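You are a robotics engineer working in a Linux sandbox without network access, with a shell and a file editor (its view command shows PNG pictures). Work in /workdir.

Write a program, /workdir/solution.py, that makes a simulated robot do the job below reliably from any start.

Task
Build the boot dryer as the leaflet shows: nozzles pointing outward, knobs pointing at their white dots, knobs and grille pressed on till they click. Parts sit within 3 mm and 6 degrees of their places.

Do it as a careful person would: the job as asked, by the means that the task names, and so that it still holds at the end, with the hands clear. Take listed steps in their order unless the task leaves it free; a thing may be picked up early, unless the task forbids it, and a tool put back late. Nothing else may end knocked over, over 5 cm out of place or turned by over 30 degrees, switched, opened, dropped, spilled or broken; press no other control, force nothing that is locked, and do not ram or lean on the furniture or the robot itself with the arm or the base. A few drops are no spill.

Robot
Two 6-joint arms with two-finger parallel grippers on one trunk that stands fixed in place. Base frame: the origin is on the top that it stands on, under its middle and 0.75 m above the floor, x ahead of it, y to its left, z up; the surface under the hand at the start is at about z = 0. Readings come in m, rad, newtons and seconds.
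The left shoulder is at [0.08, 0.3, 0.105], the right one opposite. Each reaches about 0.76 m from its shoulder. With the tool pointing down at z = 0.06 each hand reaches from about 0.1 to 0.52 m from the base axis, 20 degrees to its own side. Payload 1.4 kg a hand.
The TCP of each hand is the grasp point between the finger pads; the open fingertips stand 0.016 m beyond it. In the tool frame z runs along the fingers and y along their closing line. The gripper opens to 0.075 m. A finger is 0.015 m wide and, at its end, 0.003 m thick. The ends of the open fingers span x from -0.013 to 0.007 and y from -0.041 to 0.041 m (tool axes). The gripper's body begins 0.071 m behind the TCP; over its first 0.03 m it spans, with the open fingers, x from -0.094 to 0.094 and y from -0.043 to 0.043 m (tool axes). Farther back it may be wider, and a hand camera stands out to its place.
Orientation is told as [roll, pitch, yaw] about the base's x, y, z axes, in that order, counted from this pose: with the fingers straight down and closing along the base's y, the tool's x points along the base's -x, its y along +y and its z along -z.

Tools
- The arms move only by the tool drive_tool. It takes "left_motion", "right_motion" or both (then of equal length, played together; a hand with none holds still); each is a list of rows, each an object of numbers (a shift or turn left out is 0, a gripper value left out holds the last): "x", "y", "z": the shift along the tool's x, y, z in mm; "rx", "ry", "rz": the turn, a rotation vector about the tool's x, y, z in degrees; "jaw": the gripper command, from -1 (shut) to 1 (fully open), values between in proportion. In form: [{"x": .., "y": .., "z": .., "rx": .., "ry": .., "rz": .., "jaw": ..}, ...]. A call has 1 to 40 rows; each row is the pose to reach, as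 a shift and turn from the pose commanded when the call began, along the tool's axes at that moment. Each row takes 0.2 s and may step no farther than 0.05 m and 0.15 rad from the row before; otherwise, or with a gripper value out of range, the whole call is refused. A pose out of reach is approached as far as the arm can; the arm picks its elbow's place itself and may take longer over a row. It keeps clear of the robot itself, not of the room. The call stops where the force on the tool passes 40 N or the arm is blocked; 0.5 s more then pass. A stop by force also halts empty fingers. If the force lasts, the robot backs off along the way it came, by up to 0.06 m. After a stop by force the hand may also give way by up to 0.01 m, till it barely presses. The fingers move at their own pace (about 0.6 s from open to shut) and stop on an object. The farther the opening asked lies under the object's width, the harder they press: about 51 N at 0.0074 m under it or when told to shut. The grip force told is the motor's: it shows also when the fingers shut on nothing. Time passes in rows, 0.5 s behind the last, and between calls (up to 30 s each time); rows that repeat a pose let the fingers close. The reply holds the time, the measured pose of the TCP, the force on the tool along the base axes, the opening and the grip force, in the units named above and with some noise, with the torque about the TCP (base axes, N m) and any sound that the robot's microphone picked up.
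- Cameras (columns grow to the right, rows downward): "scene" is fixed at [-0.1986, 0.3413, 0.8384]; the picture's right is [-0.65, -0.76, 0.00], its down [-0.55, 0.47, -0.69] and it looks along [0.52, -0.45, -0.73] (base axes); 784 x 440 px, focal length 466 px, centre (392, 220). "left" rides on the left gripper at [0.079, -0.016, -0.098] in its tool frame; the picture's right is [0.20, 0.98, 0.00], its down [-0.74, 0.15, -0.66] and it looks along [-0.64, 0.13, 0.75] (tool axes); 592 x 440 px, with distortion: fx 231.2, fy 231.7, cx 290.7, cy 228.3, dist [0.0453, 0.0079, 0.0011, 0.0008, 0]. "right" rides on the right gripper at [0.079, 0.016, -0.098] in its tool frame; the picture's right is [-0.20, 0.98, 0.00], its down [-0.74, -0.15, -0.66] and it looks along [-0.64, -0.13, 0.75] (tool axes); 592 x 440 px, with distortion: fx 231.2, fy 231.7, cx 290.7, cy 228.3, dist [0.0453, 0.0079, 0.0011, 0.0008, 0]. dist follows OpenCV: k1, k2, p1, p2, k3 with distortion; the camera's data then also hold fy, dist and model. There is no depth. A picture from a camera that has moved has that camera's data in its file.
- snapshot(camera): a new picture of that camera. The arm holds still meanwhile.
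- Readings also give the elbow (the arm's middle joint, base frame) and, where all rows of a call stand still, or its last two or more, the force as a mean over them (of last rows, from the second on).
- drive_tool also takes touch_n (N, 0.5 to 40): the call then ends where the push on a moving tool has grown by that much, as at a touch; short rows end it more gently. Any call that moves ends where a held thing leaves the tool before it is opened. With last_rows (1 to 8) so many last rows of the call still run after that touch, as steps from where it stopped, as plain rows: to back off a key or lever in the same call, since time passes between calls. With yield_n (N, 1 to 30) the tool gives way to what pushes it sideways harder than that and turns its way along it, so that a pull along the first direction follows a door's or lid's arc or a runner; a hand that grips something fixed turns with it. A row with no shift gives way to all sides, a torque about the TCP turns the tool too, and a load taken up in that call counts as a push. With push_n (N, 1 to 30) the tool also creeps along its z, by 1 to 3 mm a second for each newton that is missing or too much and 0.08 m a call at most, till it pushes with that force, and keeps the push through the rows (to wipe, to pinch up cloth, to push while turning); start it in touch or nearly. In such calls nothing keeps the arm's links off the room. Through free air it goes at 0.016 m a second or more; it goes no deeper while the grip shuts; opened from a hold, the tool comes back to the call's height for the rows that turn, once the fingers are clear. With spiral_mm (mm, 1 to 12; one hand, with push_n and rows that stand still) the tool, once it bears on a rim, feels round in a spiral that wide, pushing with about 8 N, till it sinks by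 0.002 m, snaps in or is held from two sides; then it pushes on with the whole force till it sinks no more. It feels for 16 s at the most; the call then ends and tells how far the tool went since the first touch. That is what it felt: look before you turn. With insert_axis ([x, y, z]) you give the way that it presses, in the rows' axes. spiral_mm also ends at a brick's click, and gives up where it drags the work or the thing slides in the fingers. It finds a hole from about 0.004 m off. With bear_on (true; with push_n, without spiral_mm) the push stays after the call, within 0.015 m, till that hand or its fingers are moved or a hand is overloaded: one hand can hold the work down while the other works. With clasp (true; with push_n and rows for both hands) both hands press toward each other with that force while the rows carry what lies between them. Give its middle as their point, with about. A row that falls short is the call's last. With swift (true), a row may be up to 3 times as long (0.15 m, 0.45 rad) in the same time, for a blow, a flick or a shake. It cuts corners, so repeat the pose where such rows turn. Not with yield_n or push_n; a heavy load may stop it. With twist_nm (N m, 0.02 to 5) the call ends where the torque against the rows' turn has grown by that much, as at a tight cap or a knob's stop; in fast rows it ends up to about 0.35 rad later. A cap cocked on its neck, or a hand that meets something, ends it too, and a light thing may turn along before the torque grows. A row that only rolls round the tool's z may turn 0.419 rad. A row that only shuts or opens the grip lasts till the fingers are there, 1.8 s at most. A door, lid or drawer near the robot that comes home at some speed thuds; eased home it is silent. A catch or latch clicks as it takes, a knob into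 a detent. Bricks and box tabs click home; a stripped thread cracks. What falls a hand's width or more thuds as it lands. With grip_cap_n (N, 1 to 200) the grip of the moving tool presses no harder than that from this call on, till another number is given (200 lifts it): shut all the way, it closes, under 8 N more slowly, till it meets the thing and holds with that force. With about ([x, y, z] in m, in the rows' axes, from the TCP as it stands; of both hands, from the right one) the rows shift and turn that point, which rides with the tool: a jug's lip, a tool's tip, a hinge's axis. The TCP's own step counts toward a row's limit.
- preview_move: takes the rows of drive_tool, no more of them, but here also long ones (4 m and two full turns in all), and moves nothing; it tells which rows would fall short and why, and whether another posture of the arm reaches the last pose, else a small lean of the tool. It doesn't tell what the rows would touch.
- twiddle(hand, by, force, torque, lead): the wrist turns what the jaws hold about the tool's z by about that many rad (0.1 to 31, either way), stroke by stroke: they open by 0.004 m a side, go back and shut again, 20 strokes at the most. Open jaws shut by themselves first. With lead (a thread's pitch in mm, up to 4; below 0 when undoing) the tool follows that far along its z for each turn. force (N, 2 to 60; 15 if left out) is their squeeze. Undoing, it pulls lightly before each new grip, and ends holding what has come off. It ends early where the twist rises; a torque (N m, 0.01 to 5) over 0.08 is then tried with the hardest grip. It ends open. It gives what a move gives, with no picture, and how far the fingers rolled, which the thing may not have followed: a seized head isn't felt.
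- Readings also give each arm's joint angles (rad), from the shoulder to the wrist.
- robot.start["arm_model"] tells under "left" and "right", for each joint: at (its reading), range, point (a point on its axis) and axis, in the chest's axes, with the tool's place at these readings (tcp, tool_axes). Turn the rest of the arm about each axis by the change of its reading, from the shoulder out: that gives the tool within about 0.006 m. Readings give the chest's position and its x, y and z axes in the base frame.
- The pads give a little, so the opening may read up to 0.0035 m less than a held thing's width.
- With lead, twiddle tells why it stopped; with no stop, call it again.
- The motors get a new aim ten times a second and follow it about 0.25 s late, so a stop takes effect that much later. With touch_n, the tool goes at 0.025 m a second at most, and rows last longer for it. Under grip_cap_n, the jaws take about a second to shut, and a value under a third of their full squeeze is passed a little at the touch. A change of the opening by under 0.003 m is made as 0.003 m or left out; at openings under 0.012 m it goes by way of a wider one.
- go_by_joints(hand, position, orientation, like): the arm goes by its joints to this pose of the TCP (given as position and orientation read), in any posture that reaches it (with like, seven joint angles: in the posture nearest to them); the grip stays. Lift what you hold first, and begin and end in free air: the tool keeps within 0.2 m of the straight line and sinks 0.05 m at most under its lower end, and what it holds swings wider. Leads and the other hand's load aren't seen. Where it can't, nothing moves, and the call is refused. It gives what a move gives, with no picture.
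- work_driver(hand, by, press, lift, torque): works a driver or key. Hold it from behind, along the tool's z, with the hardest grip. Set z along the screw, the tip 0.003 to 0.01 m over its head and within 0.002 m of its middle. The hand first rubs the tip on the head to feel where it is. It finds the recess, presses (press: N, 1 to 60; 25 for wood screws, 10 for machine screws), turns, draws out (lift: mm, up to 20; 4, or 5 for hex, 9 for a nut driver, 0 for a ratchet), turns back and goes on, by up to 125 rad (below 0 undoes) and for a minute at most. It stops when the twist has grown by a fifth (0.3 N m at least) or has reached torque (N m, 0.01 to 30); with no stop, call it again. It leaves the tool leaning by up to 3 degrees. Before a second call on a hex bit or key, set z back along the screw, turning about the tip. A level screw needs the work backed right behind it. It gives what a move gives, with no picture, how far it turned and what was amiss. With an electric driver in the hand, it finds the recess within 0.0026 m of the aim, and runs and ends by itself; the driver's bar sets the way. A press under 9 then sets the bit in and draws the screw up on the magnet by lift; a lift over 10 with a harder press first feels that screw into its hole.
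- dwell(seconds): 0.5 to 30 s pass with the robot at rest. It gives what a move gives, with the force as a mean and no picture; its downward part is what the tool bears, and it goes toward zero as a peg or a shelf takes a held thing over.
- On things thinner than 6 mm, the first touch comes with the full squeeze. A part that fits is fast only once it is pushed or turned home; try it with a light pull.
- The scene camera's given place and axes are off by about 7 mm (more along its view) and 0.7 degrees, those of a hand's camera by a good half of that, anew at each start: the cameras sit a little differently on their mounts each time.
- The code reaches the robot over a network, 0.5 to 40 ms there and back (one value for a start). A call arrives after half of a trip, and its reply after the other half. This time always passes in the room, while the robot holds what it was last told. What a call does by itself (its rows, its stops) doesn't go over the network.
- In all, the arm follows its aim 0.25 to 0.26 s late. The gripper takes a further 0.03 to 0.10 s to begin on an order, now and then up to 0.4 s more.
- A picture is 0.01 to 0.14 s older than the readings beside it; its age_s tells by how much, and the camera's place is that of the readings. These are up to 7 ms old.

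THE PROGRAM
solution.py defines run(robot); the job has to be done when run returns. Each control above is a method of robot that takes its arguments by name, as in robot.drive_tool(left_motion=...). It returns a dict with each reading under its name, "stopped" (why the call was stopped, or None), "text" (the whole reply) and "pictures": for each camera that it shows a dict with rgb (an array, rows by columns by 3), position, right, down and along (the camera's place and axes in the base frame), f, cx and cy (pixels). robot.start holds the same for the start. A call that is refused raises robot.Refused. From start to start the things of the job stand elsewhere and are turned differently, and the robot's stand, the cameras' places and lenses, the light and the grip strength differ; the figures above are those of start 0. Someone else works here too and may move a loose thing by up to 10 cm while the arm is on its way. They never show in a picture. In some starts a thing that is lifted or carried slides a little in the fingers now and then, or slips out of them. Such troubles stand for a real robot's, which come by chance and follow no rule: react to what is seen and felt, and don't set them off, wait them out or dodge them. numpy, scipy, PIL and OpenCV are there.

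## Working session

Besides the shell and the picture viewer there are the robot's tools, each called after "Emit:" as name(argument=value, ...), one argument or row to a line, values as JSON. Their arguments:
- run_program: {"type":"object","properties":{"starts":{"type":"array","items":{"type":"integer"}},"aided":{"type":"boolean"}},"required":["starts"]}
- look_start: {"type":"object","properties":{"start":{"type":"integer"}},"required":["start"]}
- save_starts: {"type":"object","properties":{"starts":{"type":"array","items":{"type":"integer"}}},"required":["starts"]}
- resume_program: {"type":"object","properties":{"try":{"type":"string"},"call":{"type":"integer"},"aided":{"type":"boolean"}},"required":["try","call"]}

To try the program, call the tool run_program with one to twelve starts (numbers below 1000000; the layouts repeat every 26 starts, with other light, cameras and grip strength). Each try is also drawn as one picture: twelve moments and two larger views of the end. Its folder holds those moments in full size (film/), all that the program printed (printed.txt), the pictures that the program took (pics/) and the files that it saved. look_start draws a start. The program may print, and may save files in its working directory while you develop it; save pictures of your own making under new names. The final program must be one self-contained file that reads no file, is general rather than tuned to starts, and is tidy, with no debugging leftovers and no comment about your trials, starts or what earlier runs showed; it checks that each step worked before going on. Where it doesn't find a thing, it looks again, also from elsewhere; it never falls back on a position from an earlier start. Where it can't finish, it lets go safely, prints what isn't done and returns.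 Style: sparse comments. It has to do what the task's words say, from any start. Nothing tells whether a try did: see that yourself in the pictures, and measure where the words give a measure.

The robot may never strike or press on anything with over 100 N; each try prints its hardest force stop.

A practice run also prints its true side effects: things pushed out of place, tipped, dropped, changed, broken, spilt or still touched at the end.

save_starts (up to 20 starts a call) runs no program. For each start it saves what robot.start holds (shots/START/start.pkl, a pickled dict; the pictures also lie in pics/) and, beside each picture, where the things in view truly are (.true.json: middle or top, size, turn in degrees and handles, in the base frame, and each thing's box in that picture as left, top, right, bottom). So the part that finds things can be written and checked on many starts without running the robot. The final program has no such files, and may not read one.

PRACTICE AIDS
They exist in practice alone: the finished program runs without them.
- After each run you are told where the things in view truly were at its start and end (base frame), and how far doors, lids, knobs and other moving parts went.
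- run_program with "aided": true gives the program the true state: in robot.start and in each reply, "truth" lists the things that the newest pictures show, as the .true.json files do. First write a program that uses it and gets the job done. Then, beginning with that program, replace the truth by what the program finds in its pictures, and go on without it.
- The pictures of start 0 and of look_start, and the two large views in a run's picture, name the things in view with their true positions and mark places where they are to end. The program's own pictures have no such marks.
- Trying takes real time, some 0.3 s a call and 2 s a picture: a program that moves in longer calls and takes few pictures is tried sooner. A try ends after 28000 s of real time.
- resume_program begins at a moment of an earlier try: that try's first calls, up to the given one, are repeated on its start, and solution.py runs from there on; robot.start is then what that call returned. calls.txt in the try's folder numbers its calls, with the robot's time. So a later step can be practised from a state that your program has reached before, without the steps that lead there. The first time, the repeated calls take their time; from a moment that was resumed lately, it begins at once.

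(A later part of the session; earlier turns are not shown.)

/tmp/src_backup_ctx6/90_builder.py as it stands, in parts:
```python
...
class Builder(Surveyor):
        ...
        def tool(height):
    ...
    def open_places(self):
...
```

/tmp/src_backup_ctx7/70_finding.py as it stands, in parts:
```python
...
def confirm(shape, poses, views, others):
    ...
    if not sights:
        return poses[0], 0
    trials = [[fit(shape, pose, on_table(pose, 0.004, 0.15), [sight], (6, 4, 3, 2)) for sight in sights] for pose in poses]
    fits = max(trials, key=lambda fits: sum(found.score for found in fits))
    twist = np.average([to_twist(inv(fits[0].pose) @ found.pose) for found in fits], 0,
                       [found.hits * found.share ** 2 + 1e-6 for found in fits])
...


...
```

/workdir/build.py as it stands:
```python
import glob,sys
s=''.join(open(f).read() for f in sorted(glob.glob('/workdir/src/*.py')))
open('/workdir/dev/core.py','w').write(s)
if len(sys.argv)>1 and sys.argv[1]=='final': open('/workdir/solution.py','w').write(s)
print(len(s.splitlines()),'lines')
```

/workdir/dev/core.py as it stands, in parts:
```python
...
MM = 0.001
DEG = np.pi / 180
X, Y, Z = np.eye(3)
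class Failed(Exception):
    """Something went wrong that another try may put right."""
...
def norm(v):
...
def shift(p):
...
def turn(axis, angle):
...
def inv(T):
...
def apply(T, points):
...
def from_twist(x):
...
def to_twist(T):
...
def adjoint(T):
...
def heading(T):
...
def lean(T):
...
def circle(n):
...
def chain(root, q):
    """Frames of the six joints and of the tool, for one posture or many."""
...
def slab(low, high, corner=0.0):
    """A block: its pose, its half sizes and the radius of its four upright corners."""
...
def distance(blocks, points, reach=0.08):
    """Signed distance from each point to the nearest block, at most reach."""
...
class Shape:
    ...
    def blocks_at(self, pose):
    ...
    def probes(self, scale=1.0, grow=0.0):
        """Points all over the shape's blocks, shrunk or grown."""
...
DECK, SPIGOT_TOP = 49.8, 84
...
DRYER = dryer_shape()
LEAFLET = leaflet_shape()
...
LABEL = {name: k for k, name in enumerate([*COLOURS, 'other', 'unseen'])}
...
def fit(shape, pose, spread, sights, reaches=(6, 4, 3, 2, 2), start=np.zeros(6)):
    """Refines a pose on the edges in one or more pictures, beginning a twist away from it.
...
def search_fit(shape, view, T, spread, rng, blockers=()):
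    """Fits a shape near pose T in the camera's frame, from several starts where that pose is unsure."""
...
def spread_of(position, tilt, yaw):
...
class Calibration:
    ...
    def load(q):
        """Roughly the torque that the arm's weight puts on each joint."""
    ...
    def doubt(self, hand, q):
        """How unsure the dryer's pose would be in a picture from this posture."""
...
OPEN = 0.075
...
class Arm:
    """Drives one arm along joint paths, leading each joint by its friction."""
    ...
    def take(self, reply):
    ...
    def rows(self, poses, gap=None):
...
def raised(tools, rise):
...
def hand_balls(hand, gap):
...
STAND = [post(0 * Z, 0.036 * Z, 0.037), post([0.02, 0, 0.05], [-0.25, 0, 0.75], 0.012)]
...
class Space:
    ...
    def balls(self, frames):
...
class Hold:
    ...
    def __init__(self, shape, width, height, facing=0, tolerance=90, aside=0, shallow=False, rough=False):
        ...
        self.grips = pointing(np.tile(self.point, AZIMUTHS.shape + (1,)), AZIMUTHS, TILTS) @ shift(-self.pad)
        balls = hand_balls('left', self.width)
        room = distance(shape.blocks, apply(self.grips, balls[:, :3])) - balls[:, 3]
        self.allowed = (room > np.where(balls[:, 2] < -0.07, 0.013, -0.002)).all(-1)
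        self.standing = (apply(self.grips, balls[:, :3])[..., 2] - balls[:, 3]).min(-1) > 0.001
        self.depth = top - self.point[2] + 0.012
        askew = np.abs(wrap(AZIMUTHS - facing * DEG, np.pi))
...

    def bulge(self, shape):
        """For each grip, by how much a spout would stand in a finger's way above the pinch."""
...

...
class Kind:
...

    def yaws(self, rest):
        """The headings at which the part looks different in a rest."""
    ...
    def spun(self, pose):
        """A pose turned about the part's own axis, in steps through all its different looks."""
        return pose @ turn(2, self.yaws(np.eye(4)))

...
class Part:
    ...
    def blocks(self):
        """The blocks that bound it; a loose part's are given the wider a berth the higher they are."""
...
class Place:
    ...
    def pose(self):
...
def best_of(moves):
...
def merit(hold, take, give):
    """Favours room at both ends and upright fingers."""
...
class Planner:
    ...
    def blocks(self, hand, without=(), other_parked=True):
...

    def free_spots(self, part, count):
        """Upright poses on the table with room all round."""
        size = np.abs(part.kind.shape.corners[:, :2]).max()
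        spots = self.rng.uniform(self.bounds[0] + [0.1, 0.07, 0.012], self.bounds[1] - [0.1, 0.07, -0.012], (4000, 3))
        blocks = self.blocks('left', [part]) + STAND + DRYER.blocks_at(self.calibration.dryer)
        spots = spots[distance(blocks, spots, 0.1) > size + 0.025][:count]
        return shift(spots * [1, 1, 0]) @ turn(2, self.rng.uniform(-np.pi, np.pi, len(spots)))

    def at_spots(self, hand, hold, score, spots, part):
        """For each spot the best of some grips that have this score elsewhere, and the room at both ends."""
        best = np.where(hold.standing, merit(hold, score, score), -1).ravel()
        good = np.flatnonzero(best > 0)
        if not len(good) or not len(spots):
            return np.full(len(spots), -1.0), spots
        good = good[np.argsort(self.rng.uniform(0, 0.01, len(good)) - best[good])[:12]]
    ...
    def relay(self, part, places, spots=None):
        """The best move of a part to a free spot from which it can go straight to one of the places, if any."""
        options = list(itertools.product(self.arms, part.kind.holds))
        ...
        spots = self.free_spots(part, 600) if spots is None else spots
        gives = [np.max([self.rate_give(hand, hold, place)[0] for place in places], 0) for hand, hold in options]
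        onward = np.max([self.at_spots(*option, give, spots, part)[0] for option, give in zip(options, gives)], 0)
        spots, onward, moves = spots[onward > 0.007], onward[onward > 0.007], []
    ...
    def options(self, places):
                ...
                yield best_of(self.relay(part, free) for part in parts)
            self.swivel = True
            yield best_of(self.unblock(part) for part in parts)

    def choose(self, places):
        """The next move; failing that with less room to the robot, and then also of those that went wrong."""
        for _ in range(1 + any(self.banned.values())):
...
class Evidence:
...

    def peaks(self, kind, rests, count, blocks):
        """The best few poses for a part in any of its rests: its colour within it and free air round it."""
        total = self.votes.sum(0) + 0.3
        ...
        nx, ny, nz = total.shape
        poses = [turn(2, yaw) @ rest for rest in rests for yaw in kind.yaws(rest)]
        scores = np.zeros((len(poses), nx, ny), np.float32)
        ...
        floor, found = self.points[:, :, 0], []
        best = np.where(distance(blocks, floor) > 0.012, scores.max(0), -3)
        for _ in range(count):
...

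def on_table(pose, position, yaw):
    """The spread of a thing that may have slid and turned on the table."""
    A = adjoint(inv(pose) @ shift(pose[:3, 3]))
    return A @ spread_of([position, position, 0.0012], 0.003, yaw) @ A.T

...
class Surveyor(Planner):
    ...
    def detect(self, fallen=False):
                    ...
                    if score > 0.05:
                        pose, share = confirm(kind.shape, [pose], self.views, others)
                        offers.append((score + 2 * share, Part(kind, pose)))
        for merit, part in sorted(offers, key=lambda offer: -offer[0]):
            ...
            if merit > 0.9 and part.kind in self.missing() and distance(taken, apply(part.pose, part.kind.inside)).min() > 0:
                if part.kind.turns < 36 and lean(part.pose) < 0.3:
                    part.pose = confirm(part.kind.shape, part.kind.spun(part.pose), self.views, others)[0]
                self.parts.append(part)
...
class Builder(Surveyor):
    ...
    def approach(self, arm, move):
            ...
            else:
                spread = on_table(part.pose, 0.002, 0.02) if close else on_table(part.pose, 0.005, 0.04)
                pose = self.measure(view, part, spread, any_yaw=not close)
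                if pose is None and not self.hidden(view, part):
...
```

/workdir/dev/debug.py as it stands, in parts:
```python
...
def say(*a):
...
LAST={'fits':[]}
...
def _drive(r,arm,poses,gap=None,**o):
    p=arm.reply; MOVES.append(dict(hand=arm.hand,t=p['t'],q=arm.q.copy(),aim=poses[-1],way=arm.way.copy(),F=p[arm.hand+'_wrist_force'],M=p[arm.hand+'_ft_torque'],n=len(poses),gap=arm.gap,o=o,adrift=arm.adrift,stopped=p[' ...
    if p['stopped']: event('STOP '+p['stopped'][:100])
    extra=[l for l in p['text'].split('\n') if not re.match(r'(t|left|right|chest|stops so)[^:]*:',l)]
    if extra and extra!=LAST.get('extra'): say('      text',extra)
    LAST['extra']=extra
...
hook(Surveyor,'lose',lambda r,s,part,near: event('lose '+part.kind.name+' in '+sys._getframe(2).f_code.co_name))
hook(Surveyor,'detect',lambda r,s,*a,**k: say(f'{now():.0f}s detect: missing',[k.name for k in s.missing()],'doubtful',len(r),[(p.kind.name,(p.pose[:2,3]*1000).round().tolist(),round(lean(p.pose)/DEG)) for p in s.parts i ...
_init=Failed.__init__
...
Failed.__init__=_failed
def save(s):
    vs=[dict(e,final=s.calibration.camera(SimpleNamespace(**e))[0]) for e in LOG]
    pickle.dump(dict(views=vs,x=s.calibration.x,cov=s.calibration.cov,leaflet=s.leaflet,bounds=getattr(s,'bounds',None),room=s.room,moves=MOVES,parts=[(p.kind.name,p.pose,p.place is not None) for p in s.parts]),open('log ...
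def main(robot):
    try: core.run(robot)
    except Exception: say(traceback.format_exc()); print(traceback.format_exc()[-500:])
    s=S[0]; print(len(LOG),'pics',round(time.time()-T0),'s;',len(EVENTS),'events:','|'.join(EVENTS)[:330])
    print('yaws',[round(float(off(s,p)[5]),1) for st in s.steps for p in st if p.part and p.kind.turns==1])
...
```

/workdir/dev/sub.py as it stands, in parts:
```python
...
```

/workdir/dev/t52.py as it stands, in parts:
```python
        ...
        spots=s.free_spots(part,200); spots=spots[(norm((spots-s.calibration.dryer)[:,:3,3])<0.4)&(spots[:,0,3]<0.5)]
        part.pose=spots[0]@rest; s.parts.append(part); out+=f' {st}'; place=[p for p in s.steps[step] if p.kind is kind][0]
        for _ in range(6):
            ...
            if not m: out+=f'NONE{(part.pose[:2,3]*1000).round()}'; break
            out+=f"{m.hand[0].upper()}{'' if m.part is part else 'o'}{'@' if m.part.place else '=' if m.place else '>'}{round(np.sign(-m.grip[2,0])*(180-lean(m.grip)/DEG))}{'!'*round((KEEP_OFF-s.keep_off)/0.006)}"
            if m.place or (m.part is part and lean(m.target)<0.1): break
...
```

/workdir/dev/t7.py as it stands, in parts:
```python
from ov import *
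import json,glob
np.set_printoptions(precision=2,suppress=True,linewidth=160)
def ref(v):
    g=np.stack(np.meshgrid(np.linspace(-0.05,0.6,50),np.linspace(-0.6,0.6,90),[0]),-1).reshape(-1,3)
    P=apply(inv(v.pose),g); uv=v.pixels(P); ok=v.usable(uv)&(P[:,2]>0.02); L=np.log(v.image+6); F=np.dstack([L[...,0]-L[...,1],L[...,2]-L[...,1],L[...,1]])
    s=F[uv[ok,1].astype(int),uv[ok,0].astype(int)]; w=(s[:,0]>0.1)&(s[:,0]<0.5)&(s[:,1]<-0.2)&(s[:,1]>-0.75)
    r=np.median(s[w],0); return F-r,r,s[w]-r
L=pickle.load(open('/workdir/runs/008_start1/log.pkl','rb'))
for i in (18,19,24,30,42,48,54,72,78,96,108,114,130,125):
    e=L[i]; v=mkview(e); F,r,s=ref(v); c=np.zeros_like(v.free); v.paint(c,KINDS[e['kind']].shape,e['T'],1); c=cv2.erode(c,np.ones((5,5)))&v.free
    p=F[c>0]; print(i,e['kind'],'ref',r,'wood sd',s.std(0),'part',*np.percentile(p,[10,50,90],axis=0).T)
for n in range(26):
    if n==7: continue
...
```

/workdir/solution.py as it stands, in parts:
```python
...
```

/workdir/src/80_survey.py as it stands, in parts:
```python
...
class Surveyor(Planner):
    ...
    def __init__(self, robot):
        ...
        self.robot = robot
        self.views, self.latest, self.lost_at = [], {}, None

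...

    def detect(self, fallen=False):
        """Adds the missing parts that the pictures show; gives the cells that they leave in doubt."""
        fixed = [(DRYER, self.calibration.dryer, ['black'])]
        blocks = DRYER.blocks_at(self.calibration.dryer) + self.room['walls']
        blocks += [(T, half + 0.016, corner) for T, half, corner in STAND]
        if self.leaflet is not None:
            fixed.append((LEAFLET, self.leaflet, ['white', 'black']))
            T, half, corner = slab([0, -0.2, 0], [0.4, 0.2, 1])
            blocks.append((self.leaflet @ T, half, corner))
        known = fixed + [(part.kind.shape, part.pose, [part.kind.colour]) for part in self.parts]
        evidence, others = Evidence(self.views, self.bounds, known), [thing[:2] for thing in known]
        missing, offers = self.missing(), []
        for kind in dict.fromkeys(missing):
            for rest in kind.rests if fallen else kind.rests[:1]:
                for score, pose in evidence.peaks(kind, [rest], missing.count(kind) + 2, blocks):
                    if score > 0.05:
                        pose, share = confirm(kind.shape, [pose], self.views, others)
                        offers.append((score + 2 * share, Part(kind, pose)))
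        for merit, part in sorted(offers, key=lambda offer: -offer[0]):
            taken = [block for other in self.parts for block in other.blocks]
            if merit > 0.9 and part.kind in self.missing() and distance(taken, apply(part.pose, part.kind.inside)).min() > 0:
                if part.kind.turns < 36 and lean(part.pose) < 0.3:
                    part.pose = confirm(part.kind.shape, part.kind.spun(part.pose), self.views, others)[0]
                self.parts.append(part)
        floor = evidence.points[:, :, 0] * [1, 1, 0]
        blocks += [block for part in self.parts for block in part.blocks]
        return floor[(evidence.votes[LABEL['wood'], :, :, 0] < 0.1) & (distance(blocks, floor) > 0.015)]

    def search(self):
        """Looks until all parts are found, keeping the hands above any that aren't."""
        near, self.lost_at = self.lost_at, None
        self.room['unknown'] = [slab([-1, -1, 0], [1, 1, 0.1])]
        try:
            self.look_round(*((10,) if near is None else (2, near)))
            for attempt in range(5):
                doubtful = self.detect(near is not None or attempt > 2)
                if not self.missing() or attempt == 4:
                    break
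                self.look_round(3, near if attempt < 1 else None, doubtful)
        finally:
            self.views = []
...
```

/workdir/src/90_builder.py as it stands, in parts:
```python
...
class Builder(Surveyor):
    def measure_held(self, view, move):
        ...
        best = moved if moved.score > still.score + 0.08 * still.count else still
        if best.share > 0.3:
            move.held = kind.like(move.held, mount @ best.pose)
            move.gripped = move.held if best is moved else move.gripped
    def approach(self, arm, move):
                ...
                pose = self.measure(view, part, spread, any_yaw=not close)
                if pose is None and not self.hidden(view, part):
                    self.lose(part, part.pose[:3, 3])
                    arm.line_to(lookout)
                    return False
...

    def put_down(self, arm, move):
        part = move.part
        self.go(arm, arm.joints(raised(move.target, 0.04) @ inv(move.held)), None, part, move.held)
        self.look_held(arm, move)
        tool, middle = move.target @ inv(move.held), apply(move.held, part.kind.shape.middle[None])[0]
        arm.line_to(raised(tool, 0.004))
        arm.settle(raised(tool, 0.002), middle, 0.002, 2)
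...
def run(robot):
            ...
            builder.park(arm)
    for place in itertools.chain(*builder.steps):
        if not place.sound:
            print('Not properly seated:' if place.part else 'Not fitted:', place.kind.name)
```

```bash
cd /workdir/dev; python3 - <<'EOF'
from sub import sub
sub('60',"""        balls = hand_balls('left', self.width)
        room = distance(shape.blocks, apply(self.grips, balls[:, :3])) - balls[:, 3]
""","""        self.balls = balls = hand_balls('left', self.width)
        room = distance(shape.blocks, apply(self.grips, balls[:, :3])) - balls[:, 3]
""")
sub('60',"""        self.standing = (apply(self.grips, balls[:, :3])[..., 2] - balls[:, 3]).min(-1) > 0.001
""","")
sub('60','''    def bulge(self, shape):''','''    def above_table(self, pose):
        """Which grips keep the hand off the table with the part at this pose."""
        tools = pose @ self.grips
        return ((apply(tools, self.balls[:, :3])[..., 2] - self.balls[:, 3]).min(-1) > 0.001) & (tools[..., 2, 2] < -0.4)

    def bulge(self, shape):''')
sub('60','''    def yaws(self, rest):''','''    def rest(self, pose):
        """The rest that is nearest to a pose."""
        return max(self.rests, key=lambda rest: abs(rest[2, :3] @ pose[2, :3]) + 0.1 * rest[2, :3] @ pose[2, :3])

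    def yaws(self, rest):''')
sub('65','''    def free_spots(self, part, count):
        """Upright poses on the table with room all round."""
        size = np.abs(part.kind.shape.corners[:, :2]).max()
''','''    def free_spots(self, part, count, rest=np.eye(4)):
        """Poses on the table with room all round."""
        size = np.abs(apply(rest, part.kind.shape.corners)[:, :2]).max()
''')
sub('65',"self.rng.uniform(-np.pi, np.pi, len(spots)))\n","self.rng.uniform(-np.pi, np.pi, len(spots))) @ rest\n")
sub('65',"""        best = np.where(hold.standing, merit(hold, score, score), -1).ravel()
        good = np.flatnonzero(best > 0)
        if not len(good) or not len(spots):
""","""        best = np.where(len(spots) and hold.above_table(spots[0]), merit(hold, score, score), -1).ravel()
        good = np.flatnonzero(best > 0)
        if not len(good):
""")
sub('65','''        """The best move of a part to a free spot from which it can go straight to one of the places, if any."""''',
'''        """The best move of a part to a free spot from which it can go to one of the places, or else be stood up."""''')
sub('65',"""        gives = [np.max([self.rate_give(hand, hold, place)[0] for place in places], 0) for hand, hold in options]
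""","""        gives = [np.max([self.rate_give(hand, hold, place)[0] for place in places], 0) if places else
                 0.015 * (hold.allowed & hold.above_table(np.eye(4))) for hand, hold in options]
""")
sub('65',"""            self.swivel = True
            yield best_of(self.unblock""","""            self.swivel = True
            for part in parts:
                if lean(part.pose) > 0.3:
                    yield self.relay(part, [], self.free_spots(part, 600, kind.rest(part.pose)))
            yield best_of(self.unblock""")
sub('/workdir/dev/t52.py',"part.pose=spots[0]@rest;","blocks=s.blocks('left')+STAND+DRYER.blocks_at(s.calibration.dryer); spots=spots[distance(blocks,apply(spots@rest,kind.shape.probes())).min(1)>0.012]; part.pose=spots[0]@rest;")
sub('/workdir/dev/t52.py',"else '>'}","else '>' if lean(m.target)<0.1 else '_'}")
EOF
cd ..; python3 build.py; cd dev; (python3 t52.py 0 8 > /tmp/a0 2>&1 &  python3 t52.py 1 8 > /tmp/a1 2>&1; wait); cat /tmp/a0 /tmp/a1 | sort | cut -c1-260 | tail -26
```

```text
2316 lines
air tube [-1.  0.  0.]: 11R_84!!R=54 12L=54 21L=66 12R>-60 14R=48 12L=60 24L_102L=48 8R>-42 23s
air tube [-1.  0.  0.]: 23L>-48 1L=54 6L_96L=48 15L_120L=66 5R=54 18L_114L=48 25R>-48 10L=66 29s
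boot nozzle [-0.2  1.  -0. ]: 13L=78 18L=90 24R=84 17L=84 22R>-42 12L>-42 3R>-42 11L>-42 21s
boot nozzle [-0.2  1.  -0. ]: 20L=84 13L=78 20L=78 13R=78 9R>-42 17R>-48 11R=96 15R=78 18s
boot nozzle [-0.2 -1.  -0. ]: 18R=78 14R_-114R>-42 16L=78 2L_-108L=78 11L=78 2R>-42 3L=84 18L=84 37s
boot nozzle [-0.2 -1.  -0. ]: 23L=84 10L>-48 12R=78 13R=84 24L>-42 9R>-42 3L>-42 23R>-42 19s
cedar block [ 0. -1.  0.]: 12L>-54 13R_90R>54 18R>-54 24Ro>12L_120L>-54 21R_-84R>-54 8R_108R>54 20L>-54 3R>-54 52s
cedar block [ 0. -1.  0.]: 22L_-78L>-54 16R>54 16R_102R>-54 9Lo>-12Lo>24L_120L>-54 23Lo>30L_108L>-54 13R>-54 14R>60 17L>-48 62s
cedar block [-1.  0.  0.]: 0R>54 18L_-84L>-54 18R>-48 2L_66L>54 0R>48 16R_90R>-54 25L_96R>-42 9R>-54 39s
cedar block [-1.  0.  0.]: 4R_60R>54 11L_-96L>-42 5R_96R>-54 11R_84L>-48 16R_-78R>-54 4R_-84R>-54 9L_108R>-54 15R_-102R>-54 64s
extension [-1.  0.  0.]: 12R=72 12R=54 12R=72 12L=54 25R_132L=48 1L=90 17R=60 10L_-84L=48 15s
extension [-1.  0.  0.]: 3R=78 13R=78 2R=48 11Ro>12R=48 23R=90 19L=78 25R=90 2R=54 14s
shoe nozzle [-0.2  1.  -0. ]: 18L>-42 24L>-48 25R>-42 13R>-42 5R>-42 16R>-42 0R=84 1L=84 37s
shoe nozzle [-0.2  1.  -0. ]: 24L>-42 6L=84 11R=84 22R=84 9R>-42 8L>-42 13R>-48 16R=84 45s
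shoe nozzle [-0.2 -1.  -0. ]: 13R>-42 0R>-42 18L>-42 25R=84 0R>-42 23R=84 10R_-78R>-42 21R>-42 71s
shoe nozzle [-0.2 -1.  -0. ]: 20L=84 8R>-48 25L>-42 16R>-42 11L=84 4R>-42 15R>-42 3L>-42 57s
```

```bash
cd /workdir/dev; python3 - <<'EOF'
from sub import sub
sub('60',"key=lambda rest: abs(rest[2, :3] @ pose[2, :3]) + 0.1 * rest[2, :3] @ pose[2, :3])","key=lambda rest: rest[2, :3] @ pose[2, :3])")
sub('60','''        """A pose turned about the part's own axis, in steps through all its different looks."""
        return pose @ turn(2, self.yaws(np.eye(4)))''','''        """An upright pose turned in steps through all the part's different looks."""
        return pose @ turn(2, self.yaws(pose)) if lean(pose) < 0.3 else pose[None]''')
sub('70','''    """The spread of a thing that may have slid and turned on the table."""
    A = adjoint(inv(pose) @ shift(pose[:3, 3]))
    return A @ spread_of([position, position, 0.0012], 0.003, yaw) @ A.T''','''    """The spread of a thing that may have slid and turned; unless it stands on the table, it may lean too."""
    height, tilt = (0.0012, 0.003) if lean(pose) < 0.05 and pose[2, 3] < 0.01 else (0.5 * position, yaw)
    A = adjoint(inv(pose) @ shift(apply(pose, 0.03 * Z[None])[0]))
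    return A @ spread_of([position, position, height], tilt, yaw) @ A.T''')
sub('70','''    def peaks(self, kind, rests, count, blocks):
        """The best few poses for a part in any of its rests: its colour within it and free air round it."""''','''    def peaks(self, kind, rest, count, allowed):
        """The best few poses for a part in a rest on the allowed cells: its colour within it and free air round it."""''')
sub('70',"poses = [turn(2, yaw) @ rest for rest in rests for yaw in kind.yaws(rest)]","poses = turn(2, kind.yaws(rest)) @ rest")
sub('70',"best = np.where(distance(blocks, floor) > 0.012, scores.max(0), -3)","best = np.where(allowed, scores.max(0), -3)")
s=open('/workdir/src/80_survey.py').read()
a=s.index('    def detect('); b=s.index('    def search(')
s=s[:a]+'''    def detect(self, fallen=False):
        """Adds the missing parts that the pictures show; gives the cells that they leave in doubt."""
        dryer = self.calibration.dryer
        known = [(DRYER, dryer, ['black'])] + [(part.kind.shape, part.pose, [part.kind.colour]) for part in self.parts]
        blocks = DRYER.blocks_at(dryer) + self.room['walls'] + [(T, half + 0.016, corner) for T, half, corner in STAND]
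        if self.leaflet is not None:
            known.append((LEAFLET, self.leaflet, ['white', 'black']))
            T, half, corner = slab([0, -0.2, 0], [0.4, 0.2, 1])
            blocks.append((self.leaflet @ T, half, corner))
        evidence, others = Evidence(self.views, self.bounds, known), [thing[:2] for thing in known]
        floor = evidence.points[:, :, 0] * [1, 1, 0]
        levels = {0: distance(blocks, floor) > 0.012, DECK * MM: distance(DRYER.blocks_at(dryer), floor + 0.02 * Z) < 0}
        missing, offers = self.missing(), []
        for kind in dict.fromkeys(missing):
            for level, rest in itertools.islice(itertools.product(levels, kind.rests), None if fallen else 1):
                for score, pose in evidence.peaks(kind, raised(rest, level), missing.count(kind) + 2, levels[level]):
                    if score > 0.05:
                        poses = leaning(pose, kind.shape) if lean(pose) > 0.3 else [pose]
                        pose, share = confirm(kind.shape, poses, self.views, others)
                        offers.append((score + 2 * share - 0.3 * self.refuted(kind, pose), Part(kind, pose)))
        for place in self.open_places() if fallen else ():
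            if place.kind in missing and not place.part and (not place.below or place.below.part):
                seat = dryer @ place.pose()
                poses = [seat, raised(seat, 0.8 * place.depth)]
                pose, share = confirm(place.kind.shape, np.concatenate([*map(place.kind.spun, poses)]), self.views, others)
                offers.append((3.5 * share * (share > 0.5), Part(place.kind, pose, place)))
        for merit, part in sorted(offers, key=lambda offer: -offer[0]):
            taken = [block for other in self.parts if not (part.place and other.place) for block in other.blocks]
            if merit > 0.9 and part.kind in self.missing() and distance(taken, apply(part.pose, part.kind.inside)).min() > 0:
                if part.kind.turns < 36:
                    part.pose = confirm(part.kind.shape, part.kind.spun(part.pose), self.views, others)[0]
                self.parts.append(part)
                if part.place:
                    part.place.part = part
        blocks += [block for part in self.parts for block in part.blocks]
        return floor[(evidence.votes[LABEL['wood'], :, :, 0] < 0.1) & (distance(blocks, floor) > 0.015)]

    def refuted(self, kind, pose):
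        """How often a close look has failed to show such a part like this."""
        return sum(other.kind is kind and norm(to_twist(inv(other.pose) @ pose) / np.repeat([0.02, 0.5], 3)) < 1
                   for other in self.mirages)

'''+s[b:]
s=s.replace("self.views, self.latest, self.lost_at = [], {}, None","self.views, self.latest, self.mirages, self.lost_at = [], {}, [], None")
open('/workdir/src/80_survey.py','w').write(s)
sub('70','''def on_table(pose''','''def leaning(pose, shape):
    """A lying pose, and the same propped up at either end or side."""
    middle = shift(apply(pose, shape.middle[None])[0]) @ turn(2, np.arctan2(pose[1, 2], pose[0, 2]))
    poses = np.array([middle @ turn(axis, angle) @ inv(middle) @ pose for axis in (0, 1) for angle in (-0.35, 0.35)])
    low = apply(np.r_[[pose], poses], shape.corners)[..., 2].min(1)
    return np.r_[[pose], raised(poses, (low[0] - low[1:])[:, None])]


def on_table(pose''')
sub('90',"""                if pose is None and not self.hidden(view, part):
                    self.lose""","""                if pose is None and not self.hidden(view, part):
                    self.mirages.append(part)
                    self.lose""")
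sub('90',"""        tool, middle = move.target @ inv(move.held), apply(move.held, part.kind.shape.middle[None])[0]
""","""        tool, middle = self.footing(move), apply(move.held, part.kind.shape.middle[None])[0]
""")
sub('90','''    def put_down(self, arm, move):''','''    def footing(self, move):
        """The tool pose that sets a part down, with a slight lean if the hand needs that to stay off the table."""
        tools = move.target @ inv(move.held) @ turn(1, np.array([0, 2, -2, 4, -4, 6, -6, 9, -9]) * DEG)
        low = apply(np.r_[[move.target], tools @ move.held], move.part.kind.shape.corners)[..., 2].min(1)
        tools = raised(tools, (low[0] - low[1:])[:, None])
        room = self.rate_on_table(move.hand, move.hold, tools, True, move.part)
        if room.max() < -0.003:
            raise Failed(f'there is no room to set the {move.part.kind.name} down')
        return tools[room.clip(None, 0.002).argmax()]

    def put_down(self, arm, move):''')
sub('90',"""            self.look_held(arm, move)
        arm.clicked = True""","""            before = move.held
            self.look_held(arm, move)
            move.held = before @ turn(2, heading(inv(before) @ move.held))
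        arm.clicked = True""")
sub('90',"""        if best.share > 0.3:
            move.held""","""        if best.share > (0.3 if best is still else 0.4):
            move.held""")
sub('90',"""        if not place.sound:
            print('Not properly seated:' if place.part else 'Not fitted:', place.kind.name)""","XXX")
s=open('/workdir/src/90_builder.py').read()
a=s.index('    for place in itertools.chain(*builder.steps):')
s=s[:a]+'''    left = [place.kind.name for place in itertools.chain(*builder.steps) if not place.sound]
    if left:
        print('Not properly fitted:', ', '.join(left))
'''
open('/workdir/src/90_builder.py','w').write(s)
sub('/workdir/dev/debug.py',"def save(s):",'''import json
CFG=json.load(open('/workdir/dev/config.json')); START=re.findall(r'start(\\d+)',os.getcwd()); DROPS=list(CFG.get(START[-1] if START else '',[]))
_plain=Arm.drive; RNG=np.random.default_rng(int(START[-1]) if START else 0)
def _dropping(arm,poses,gap=None,**o):
    f=sys._getframe(3)
    if DROPS and f.f_code.co_name=='go' and f.f_locals.get('part') and f.f_locals['part'].kind.name.startswith(DROPS[0]) and len(poses)>8:
        DROPS.pop(0); k=int(RNG.integers(4,min(len(poses)-3,22))); rows=arm.rows(poses[:k+3])
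        for r in rows[arm.hand+'_motion'][k:]: r['jaw']=float(min(1,2*(arm.gap+0.012)/OPEN-1))
        arm.take(arm.robot.drive_tool(**rows)); arm.aim=poses[k+2]; event(f'DROP at {(arm.tool[:3,3]*1000).round()}'); _plain(arm,[arm.aim]*4,0); return True
    return _plain(arm,poses,gap,**o)
Arm.drive=_dropping
def save(s):''')
sub('/workdir/dev/debug.py',"""    if p['stopped']: event('STOP '+p['stopped'][:100])
    extra=[l for l in p['text'].split('\\n') if not re.match(r'(t|left|right|chest|stops so)[^:]*:',l)]""","""    if p['stopped']: event('STOP '+p['stopped'].split(':',1)[-1][:40])
    elif r: event('GUARD '+sys._getframe(5).f_code.co_name)
    extra=[l[:200] for l in p['text'].split('\\n') if 'out of reach' in l or not re.match(r'(t|left|right|chest|stops so)[^:]*:',l)]""")
sub('/workdir/dev/debug.py',"""[(p.kind.name,(p.pose[:2,3]*1000).round().tolist(),round(lean(p.pose)/DEG)) for p in s.parts if not p.place]))""","""'views',[v.n for v in s.views],[(p.kind.name,(p.pose[:3,3]*1000).round().tolist(),round(lean(p.pose)/DEG)) for p in s.parts[LAST['n']:]]),lambda s,*a,**k: (LAST.update(n=len(s.parts)),STATES.append(dict(views=[v.n for v in s.views],parts=[(p.kind.name,p.pose,p.place is not None) for p in s.parts],a=a))))""")
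sub('/workdir/dev/debug.py',"LOG=[];","STATES=[]; LOG=[];")
sub('/workdir/dev/debug.py',"moves=MOVES,","moves=MOVES,states=STATES,")
sub('/workdir/dev/debug.py',"'|'.join(EVENTS)[:330])","'|'.join(e for e in EVENTS if ':held' not in e)[:260])")
EOF
echo '{"78":["boot"],"80":["cedar"],"86":["shoe"],"89":["extension"],"91":["air tube"],"93":["drip","boot"],"81":["cedar","shoe"],"84":["heat","air tube"],"88":["grille","extension"],"94":["filter","shoe"]}' > config.json; cd ..; python3 build.py; cd dev; python3 -c "import debug"; grep -n '_getframe' debug.py | cut -c1-60; cat /workdir/solution.py; head -3 /workdir/runs/020_start61/printed.txt; df -h /workdir | tail -1
```

```text
2352 lines
36:    f=best(); who=sys._getframe(2).f_code.co_name
46:    p=arm.reply; MOVES.append(dict(hand=arm.hand,t=p['t']
48:    elif r: event('GUARD '+sys._getframe(5).f_code.co_nam
77:hook(Surveyor,'lose',lambda r,s,part,near: event('lose '+
80:def _failed(self,*a): _init(self,*a); event('F '+str(a[0]
86:    f=sys._getframe(3)
import sys; sys.path.insert(0,'/workdir/dev')
from debug import main
def run(robot): main(robot)
164 pics 1282 s; 6 events: 280:jam heat|296:jam heat|309:jam heat|824:off boot z-1 a70|850:held boot nozzle #128 True [-4.4 -3.8 -0.2 -1.9  1.8 -1.4]|992:off shoe z-2 a31
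yaws [-1.9, 0.7, 1.4, -0.7, 1.0, -0.8]
/dev/vda        252G  5.4G   76G   7% /
```

```bash
cd /workdir/dev; python3 - <<'EOF'
from sub import sub
sub('/workdir/dev/debug.py',"def main(robot):\n","def main(robot):\n    if not START and CFG: DROPS.extend(list(CFG.values())[int(abs(robot.start['left_position'][0]*1e4+robot.start['right_position'][1]*1e4))%len(CFG)])\n    say(os.getcwd(),DROPS)\n")
EOF
grep -n 'detect\|lose' ../runs/020_start54/debug.txt | cut -c1-100 | head -5;  grep -n 'detect\|lose' ../runs/020_start67/debug.txt | cut -c1-100 | head -5; python3 - <<'EOF'
from load import *
for r,t0,t1 in (('020_start54',148,200),('020_start67',0,0)):
    d=load(r); print([(i,e['camera'][0],round(e['t'])) for i,e in enumerate(d['meta']) if t0<=e['t']<=t1])
EOF
```

```text
20:112s detect: missing [] doubtful 1319 [('air tube', [410.0, 293.0], 0), ('shoe nozzle', [341.0, 4
31:!! 148:lose cedar block in feel
33:160s detect: missing [] doubtful 14004 [('air tube', [410.0, 293.0], 0), ('shoe nozzle', [341.0, 
37:!! 170:lose cedar block in approach
39:181s detect: missing ['cedar block'] doubtful 17905 [('air tube', [410.0, 293.0], 0), ('shoe nozz
18:120s detect: missing [] doubtful 435 [('shoe nozzle', [263.0, 320.0], 0), ('drip cup', [131.0, 40
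387:!! 1088:lose shoe nozzle in approach
389:1096s detect: missing [] doubtful 14801 [('shoe nozzle', [216.0, -357.0], 1), ('shoe nozzle', [2
393:!! 1103:lose shoe nozzle in approach
395:1112s detect: missing [] doubtful 14403 [('shoe nozzle', [216.0, -357.0], 1), ('shoe nozzle', [2
[(34, 'r', 156), (35, 'r', 160), (36, 'l', 170), (37, 's', 171), (38, 'l', 173), (39, 'r', 181), (40, 'l', 188), (41, 'l', 192), (42, 'r', 200)]
[]
```

```bash
cd /workdir/dev; cat > t53.py <<'EOF'
from load import *
import time
def redo(r,views,parts,kind=None):
    s,d=offline(r,Builder); s.views=[d['views'][i] for i in views]
    s.parts=[]
    for name,P,placed in parts:
        part=Part(KINDS[name],P); s.parts.append(part)
        if placed:
            pl=min((p for st in s.steps for p in st if p.kind is part.kind),key=lambda p:norm((s.calibration.dryer@p.pose()-P)[:3,3])); part.place=pl; pl.part=part; pl.done=True
    n=len(s.parts); t=time.time(); s.detect(True)
    print(r,views,f'{time.time()-t:.0f}s missing',[k.name for k in s.missing()],[(p.kind.name,(p.pose[:3,3]*1000).round(),round(lean(p.pose)/DEG),p.place is not None) for p in s.parts[n:]])
    return [crop(v,p.kind.shape,inv(v.pose)@p.pose,240,f'{r[9:]} {v.n}',pad=1.5) for p in s.parts[n:] for v in sorted(s.views,key=lambda v:norm((v.pose-p.pose)[:3,3]))[:2]]
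if __name__=='__main__':
    d=load('020_start54'); ims=redo('020_start54',[34,35],[p for p in d['parts'] if p[0]!='cedar block'])
    d=load('020_start67'); vs=[i for i,e in enumerate(d['meta']) if 1088<e['t']<=1096.5]
    ims+=redo('020_start67',vs,[p for p in d['parts'] if not(p[0]=='shoe nozzle' and p[1][1,3]<0 and not p[2])])
    sheet(ims,4)
EOF
python3 t53.py
```

```text
020_start54 [34, 35] 1s missing [] [('cedar block', array([ 143., -142.,   22.]), 75, False)]
020_start67 [158, 159, 160] 0s missing [] []
```

View /workdir/v/a.png

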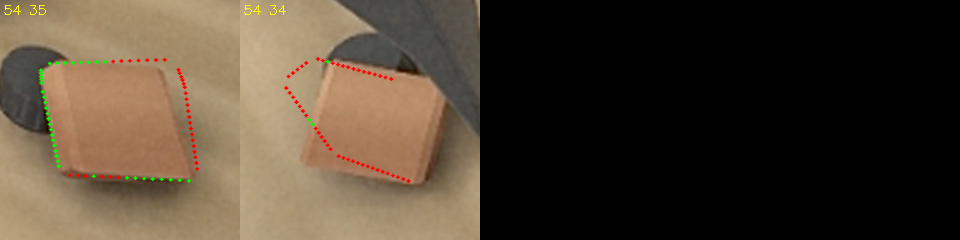

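```bash
cd /workdir/dev; python3 - <<'EOF'
from sub import sub
s=open('/workdir/src/70_finding.py').read()
a=s.index('def leaning('); b=s.index('def on_table(')
s=s[:a]+'''def leanings(shape, pose, sights):
    """Ways in which a part may lie, flat or propped up, as the pictures suggest."""
    middle, rng = shift(apply(pose, shape.middle[None])[0]), np.random.default_rng(0)
    ground = apply(pose, shape.corners)[:, 2].min()
    for way, (view, back, blockers) in itertools.product([0 * X, *circle(4)], sights[:2]):
        start = middle @ from_twist(np.r_[0, 0, 0, 0.45 * way]) @ inv(middle) @ pose
        start = raised(start, ground - apply(start, shape.corners)[:, 2].min())
        found = view.pose @ search_fit(shape, view, back @ start, on_table(start, 0.005, 0.2), rng, blockers).pose
        ray = (middle - view.pose)[:3, 3]
        found = shift(ray / ray[2] * (ground - apply(found, shape.corners)[:, 2].min())) @ found
        yield fit(shape, found, on_table(found, 0.005, 0.2), sights).pose


'''+s[b:]
s=s.replace("""        return poses[0], 0
""","""        return poses[0], 0
    if lean(poses[0]) > 0.3:
        poses = [poses[0], *leanings(shape, poses[0], sights)]
""")
open('/workdir/src/70_finding.py','w').write(s)
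sub('80',"""                        poses = leaning(pose, kind.shape) if lean(pose) > 0.3 else [pose]
                        pose, share = confirm(kind.shape, poses, self.views, others)
""","""                        pose, share = confirm(kind.shape, [pose], self.views, others)
""")
sub('80',"if part.kind.turns < 36:\n","if part.kind.turns < 36 and lean(part.pose) < 0.3:\n")
sub('90',"""                spread = on_table(part.pose, 0.002, 0.02) if close else on_table(part.pose, 0.005, 0.04)
""","""                angle = 0.02 if close else 0.04 if lean(part.pose) < 0.05 else 0.12
                spread = on_table(part.pose, 0.002 if close else 0.005, angle)
""")
EOF
cd ..; python3 build.py; cd dev; sed -i "s/if not(p\[0\]=='shoe nozzle' and p\[1\]\[1,3\]<0 and not p\[2\])/if not(p[0]=='shoe nozzle' and abs(p[1][1,3]+.357)<0.08)/" t53.py; python3 t53.py; python3 -c "
from load import *
print([(p[0],(p[1][:3,3]*1000).round(),p[2]) for p in load('020_start67')['parts'] if 'shoe' in p[0]])"
```

```text
2359 lines
020_start54 [34, 35] 9s missing [] [('cedar block', array([ 142., -142.,   20.]), 92, False)]
020_start67 [158, 159, 160] 0s missing [] []
[('shoe nozzle', array([170.,  68., 139.]), True), ('shoe nozzle', array([260., 264.,  -1.]), False)]
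```

View /workdir/v/a.png

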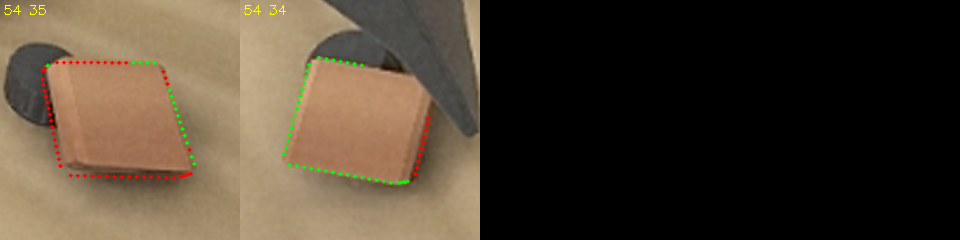

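```bash
cd /workdir/dev; sed -i "s/abs(p\[1\]\[1,3\]+.357)<0.08/not p[2]/" t53.py; python3 t53.py | tail -1
```

```text
020_start67 [158, 159, 160] 10s missing [] [('shoe nozzle', array([253., 244.,  17.]), 70, False)]
```

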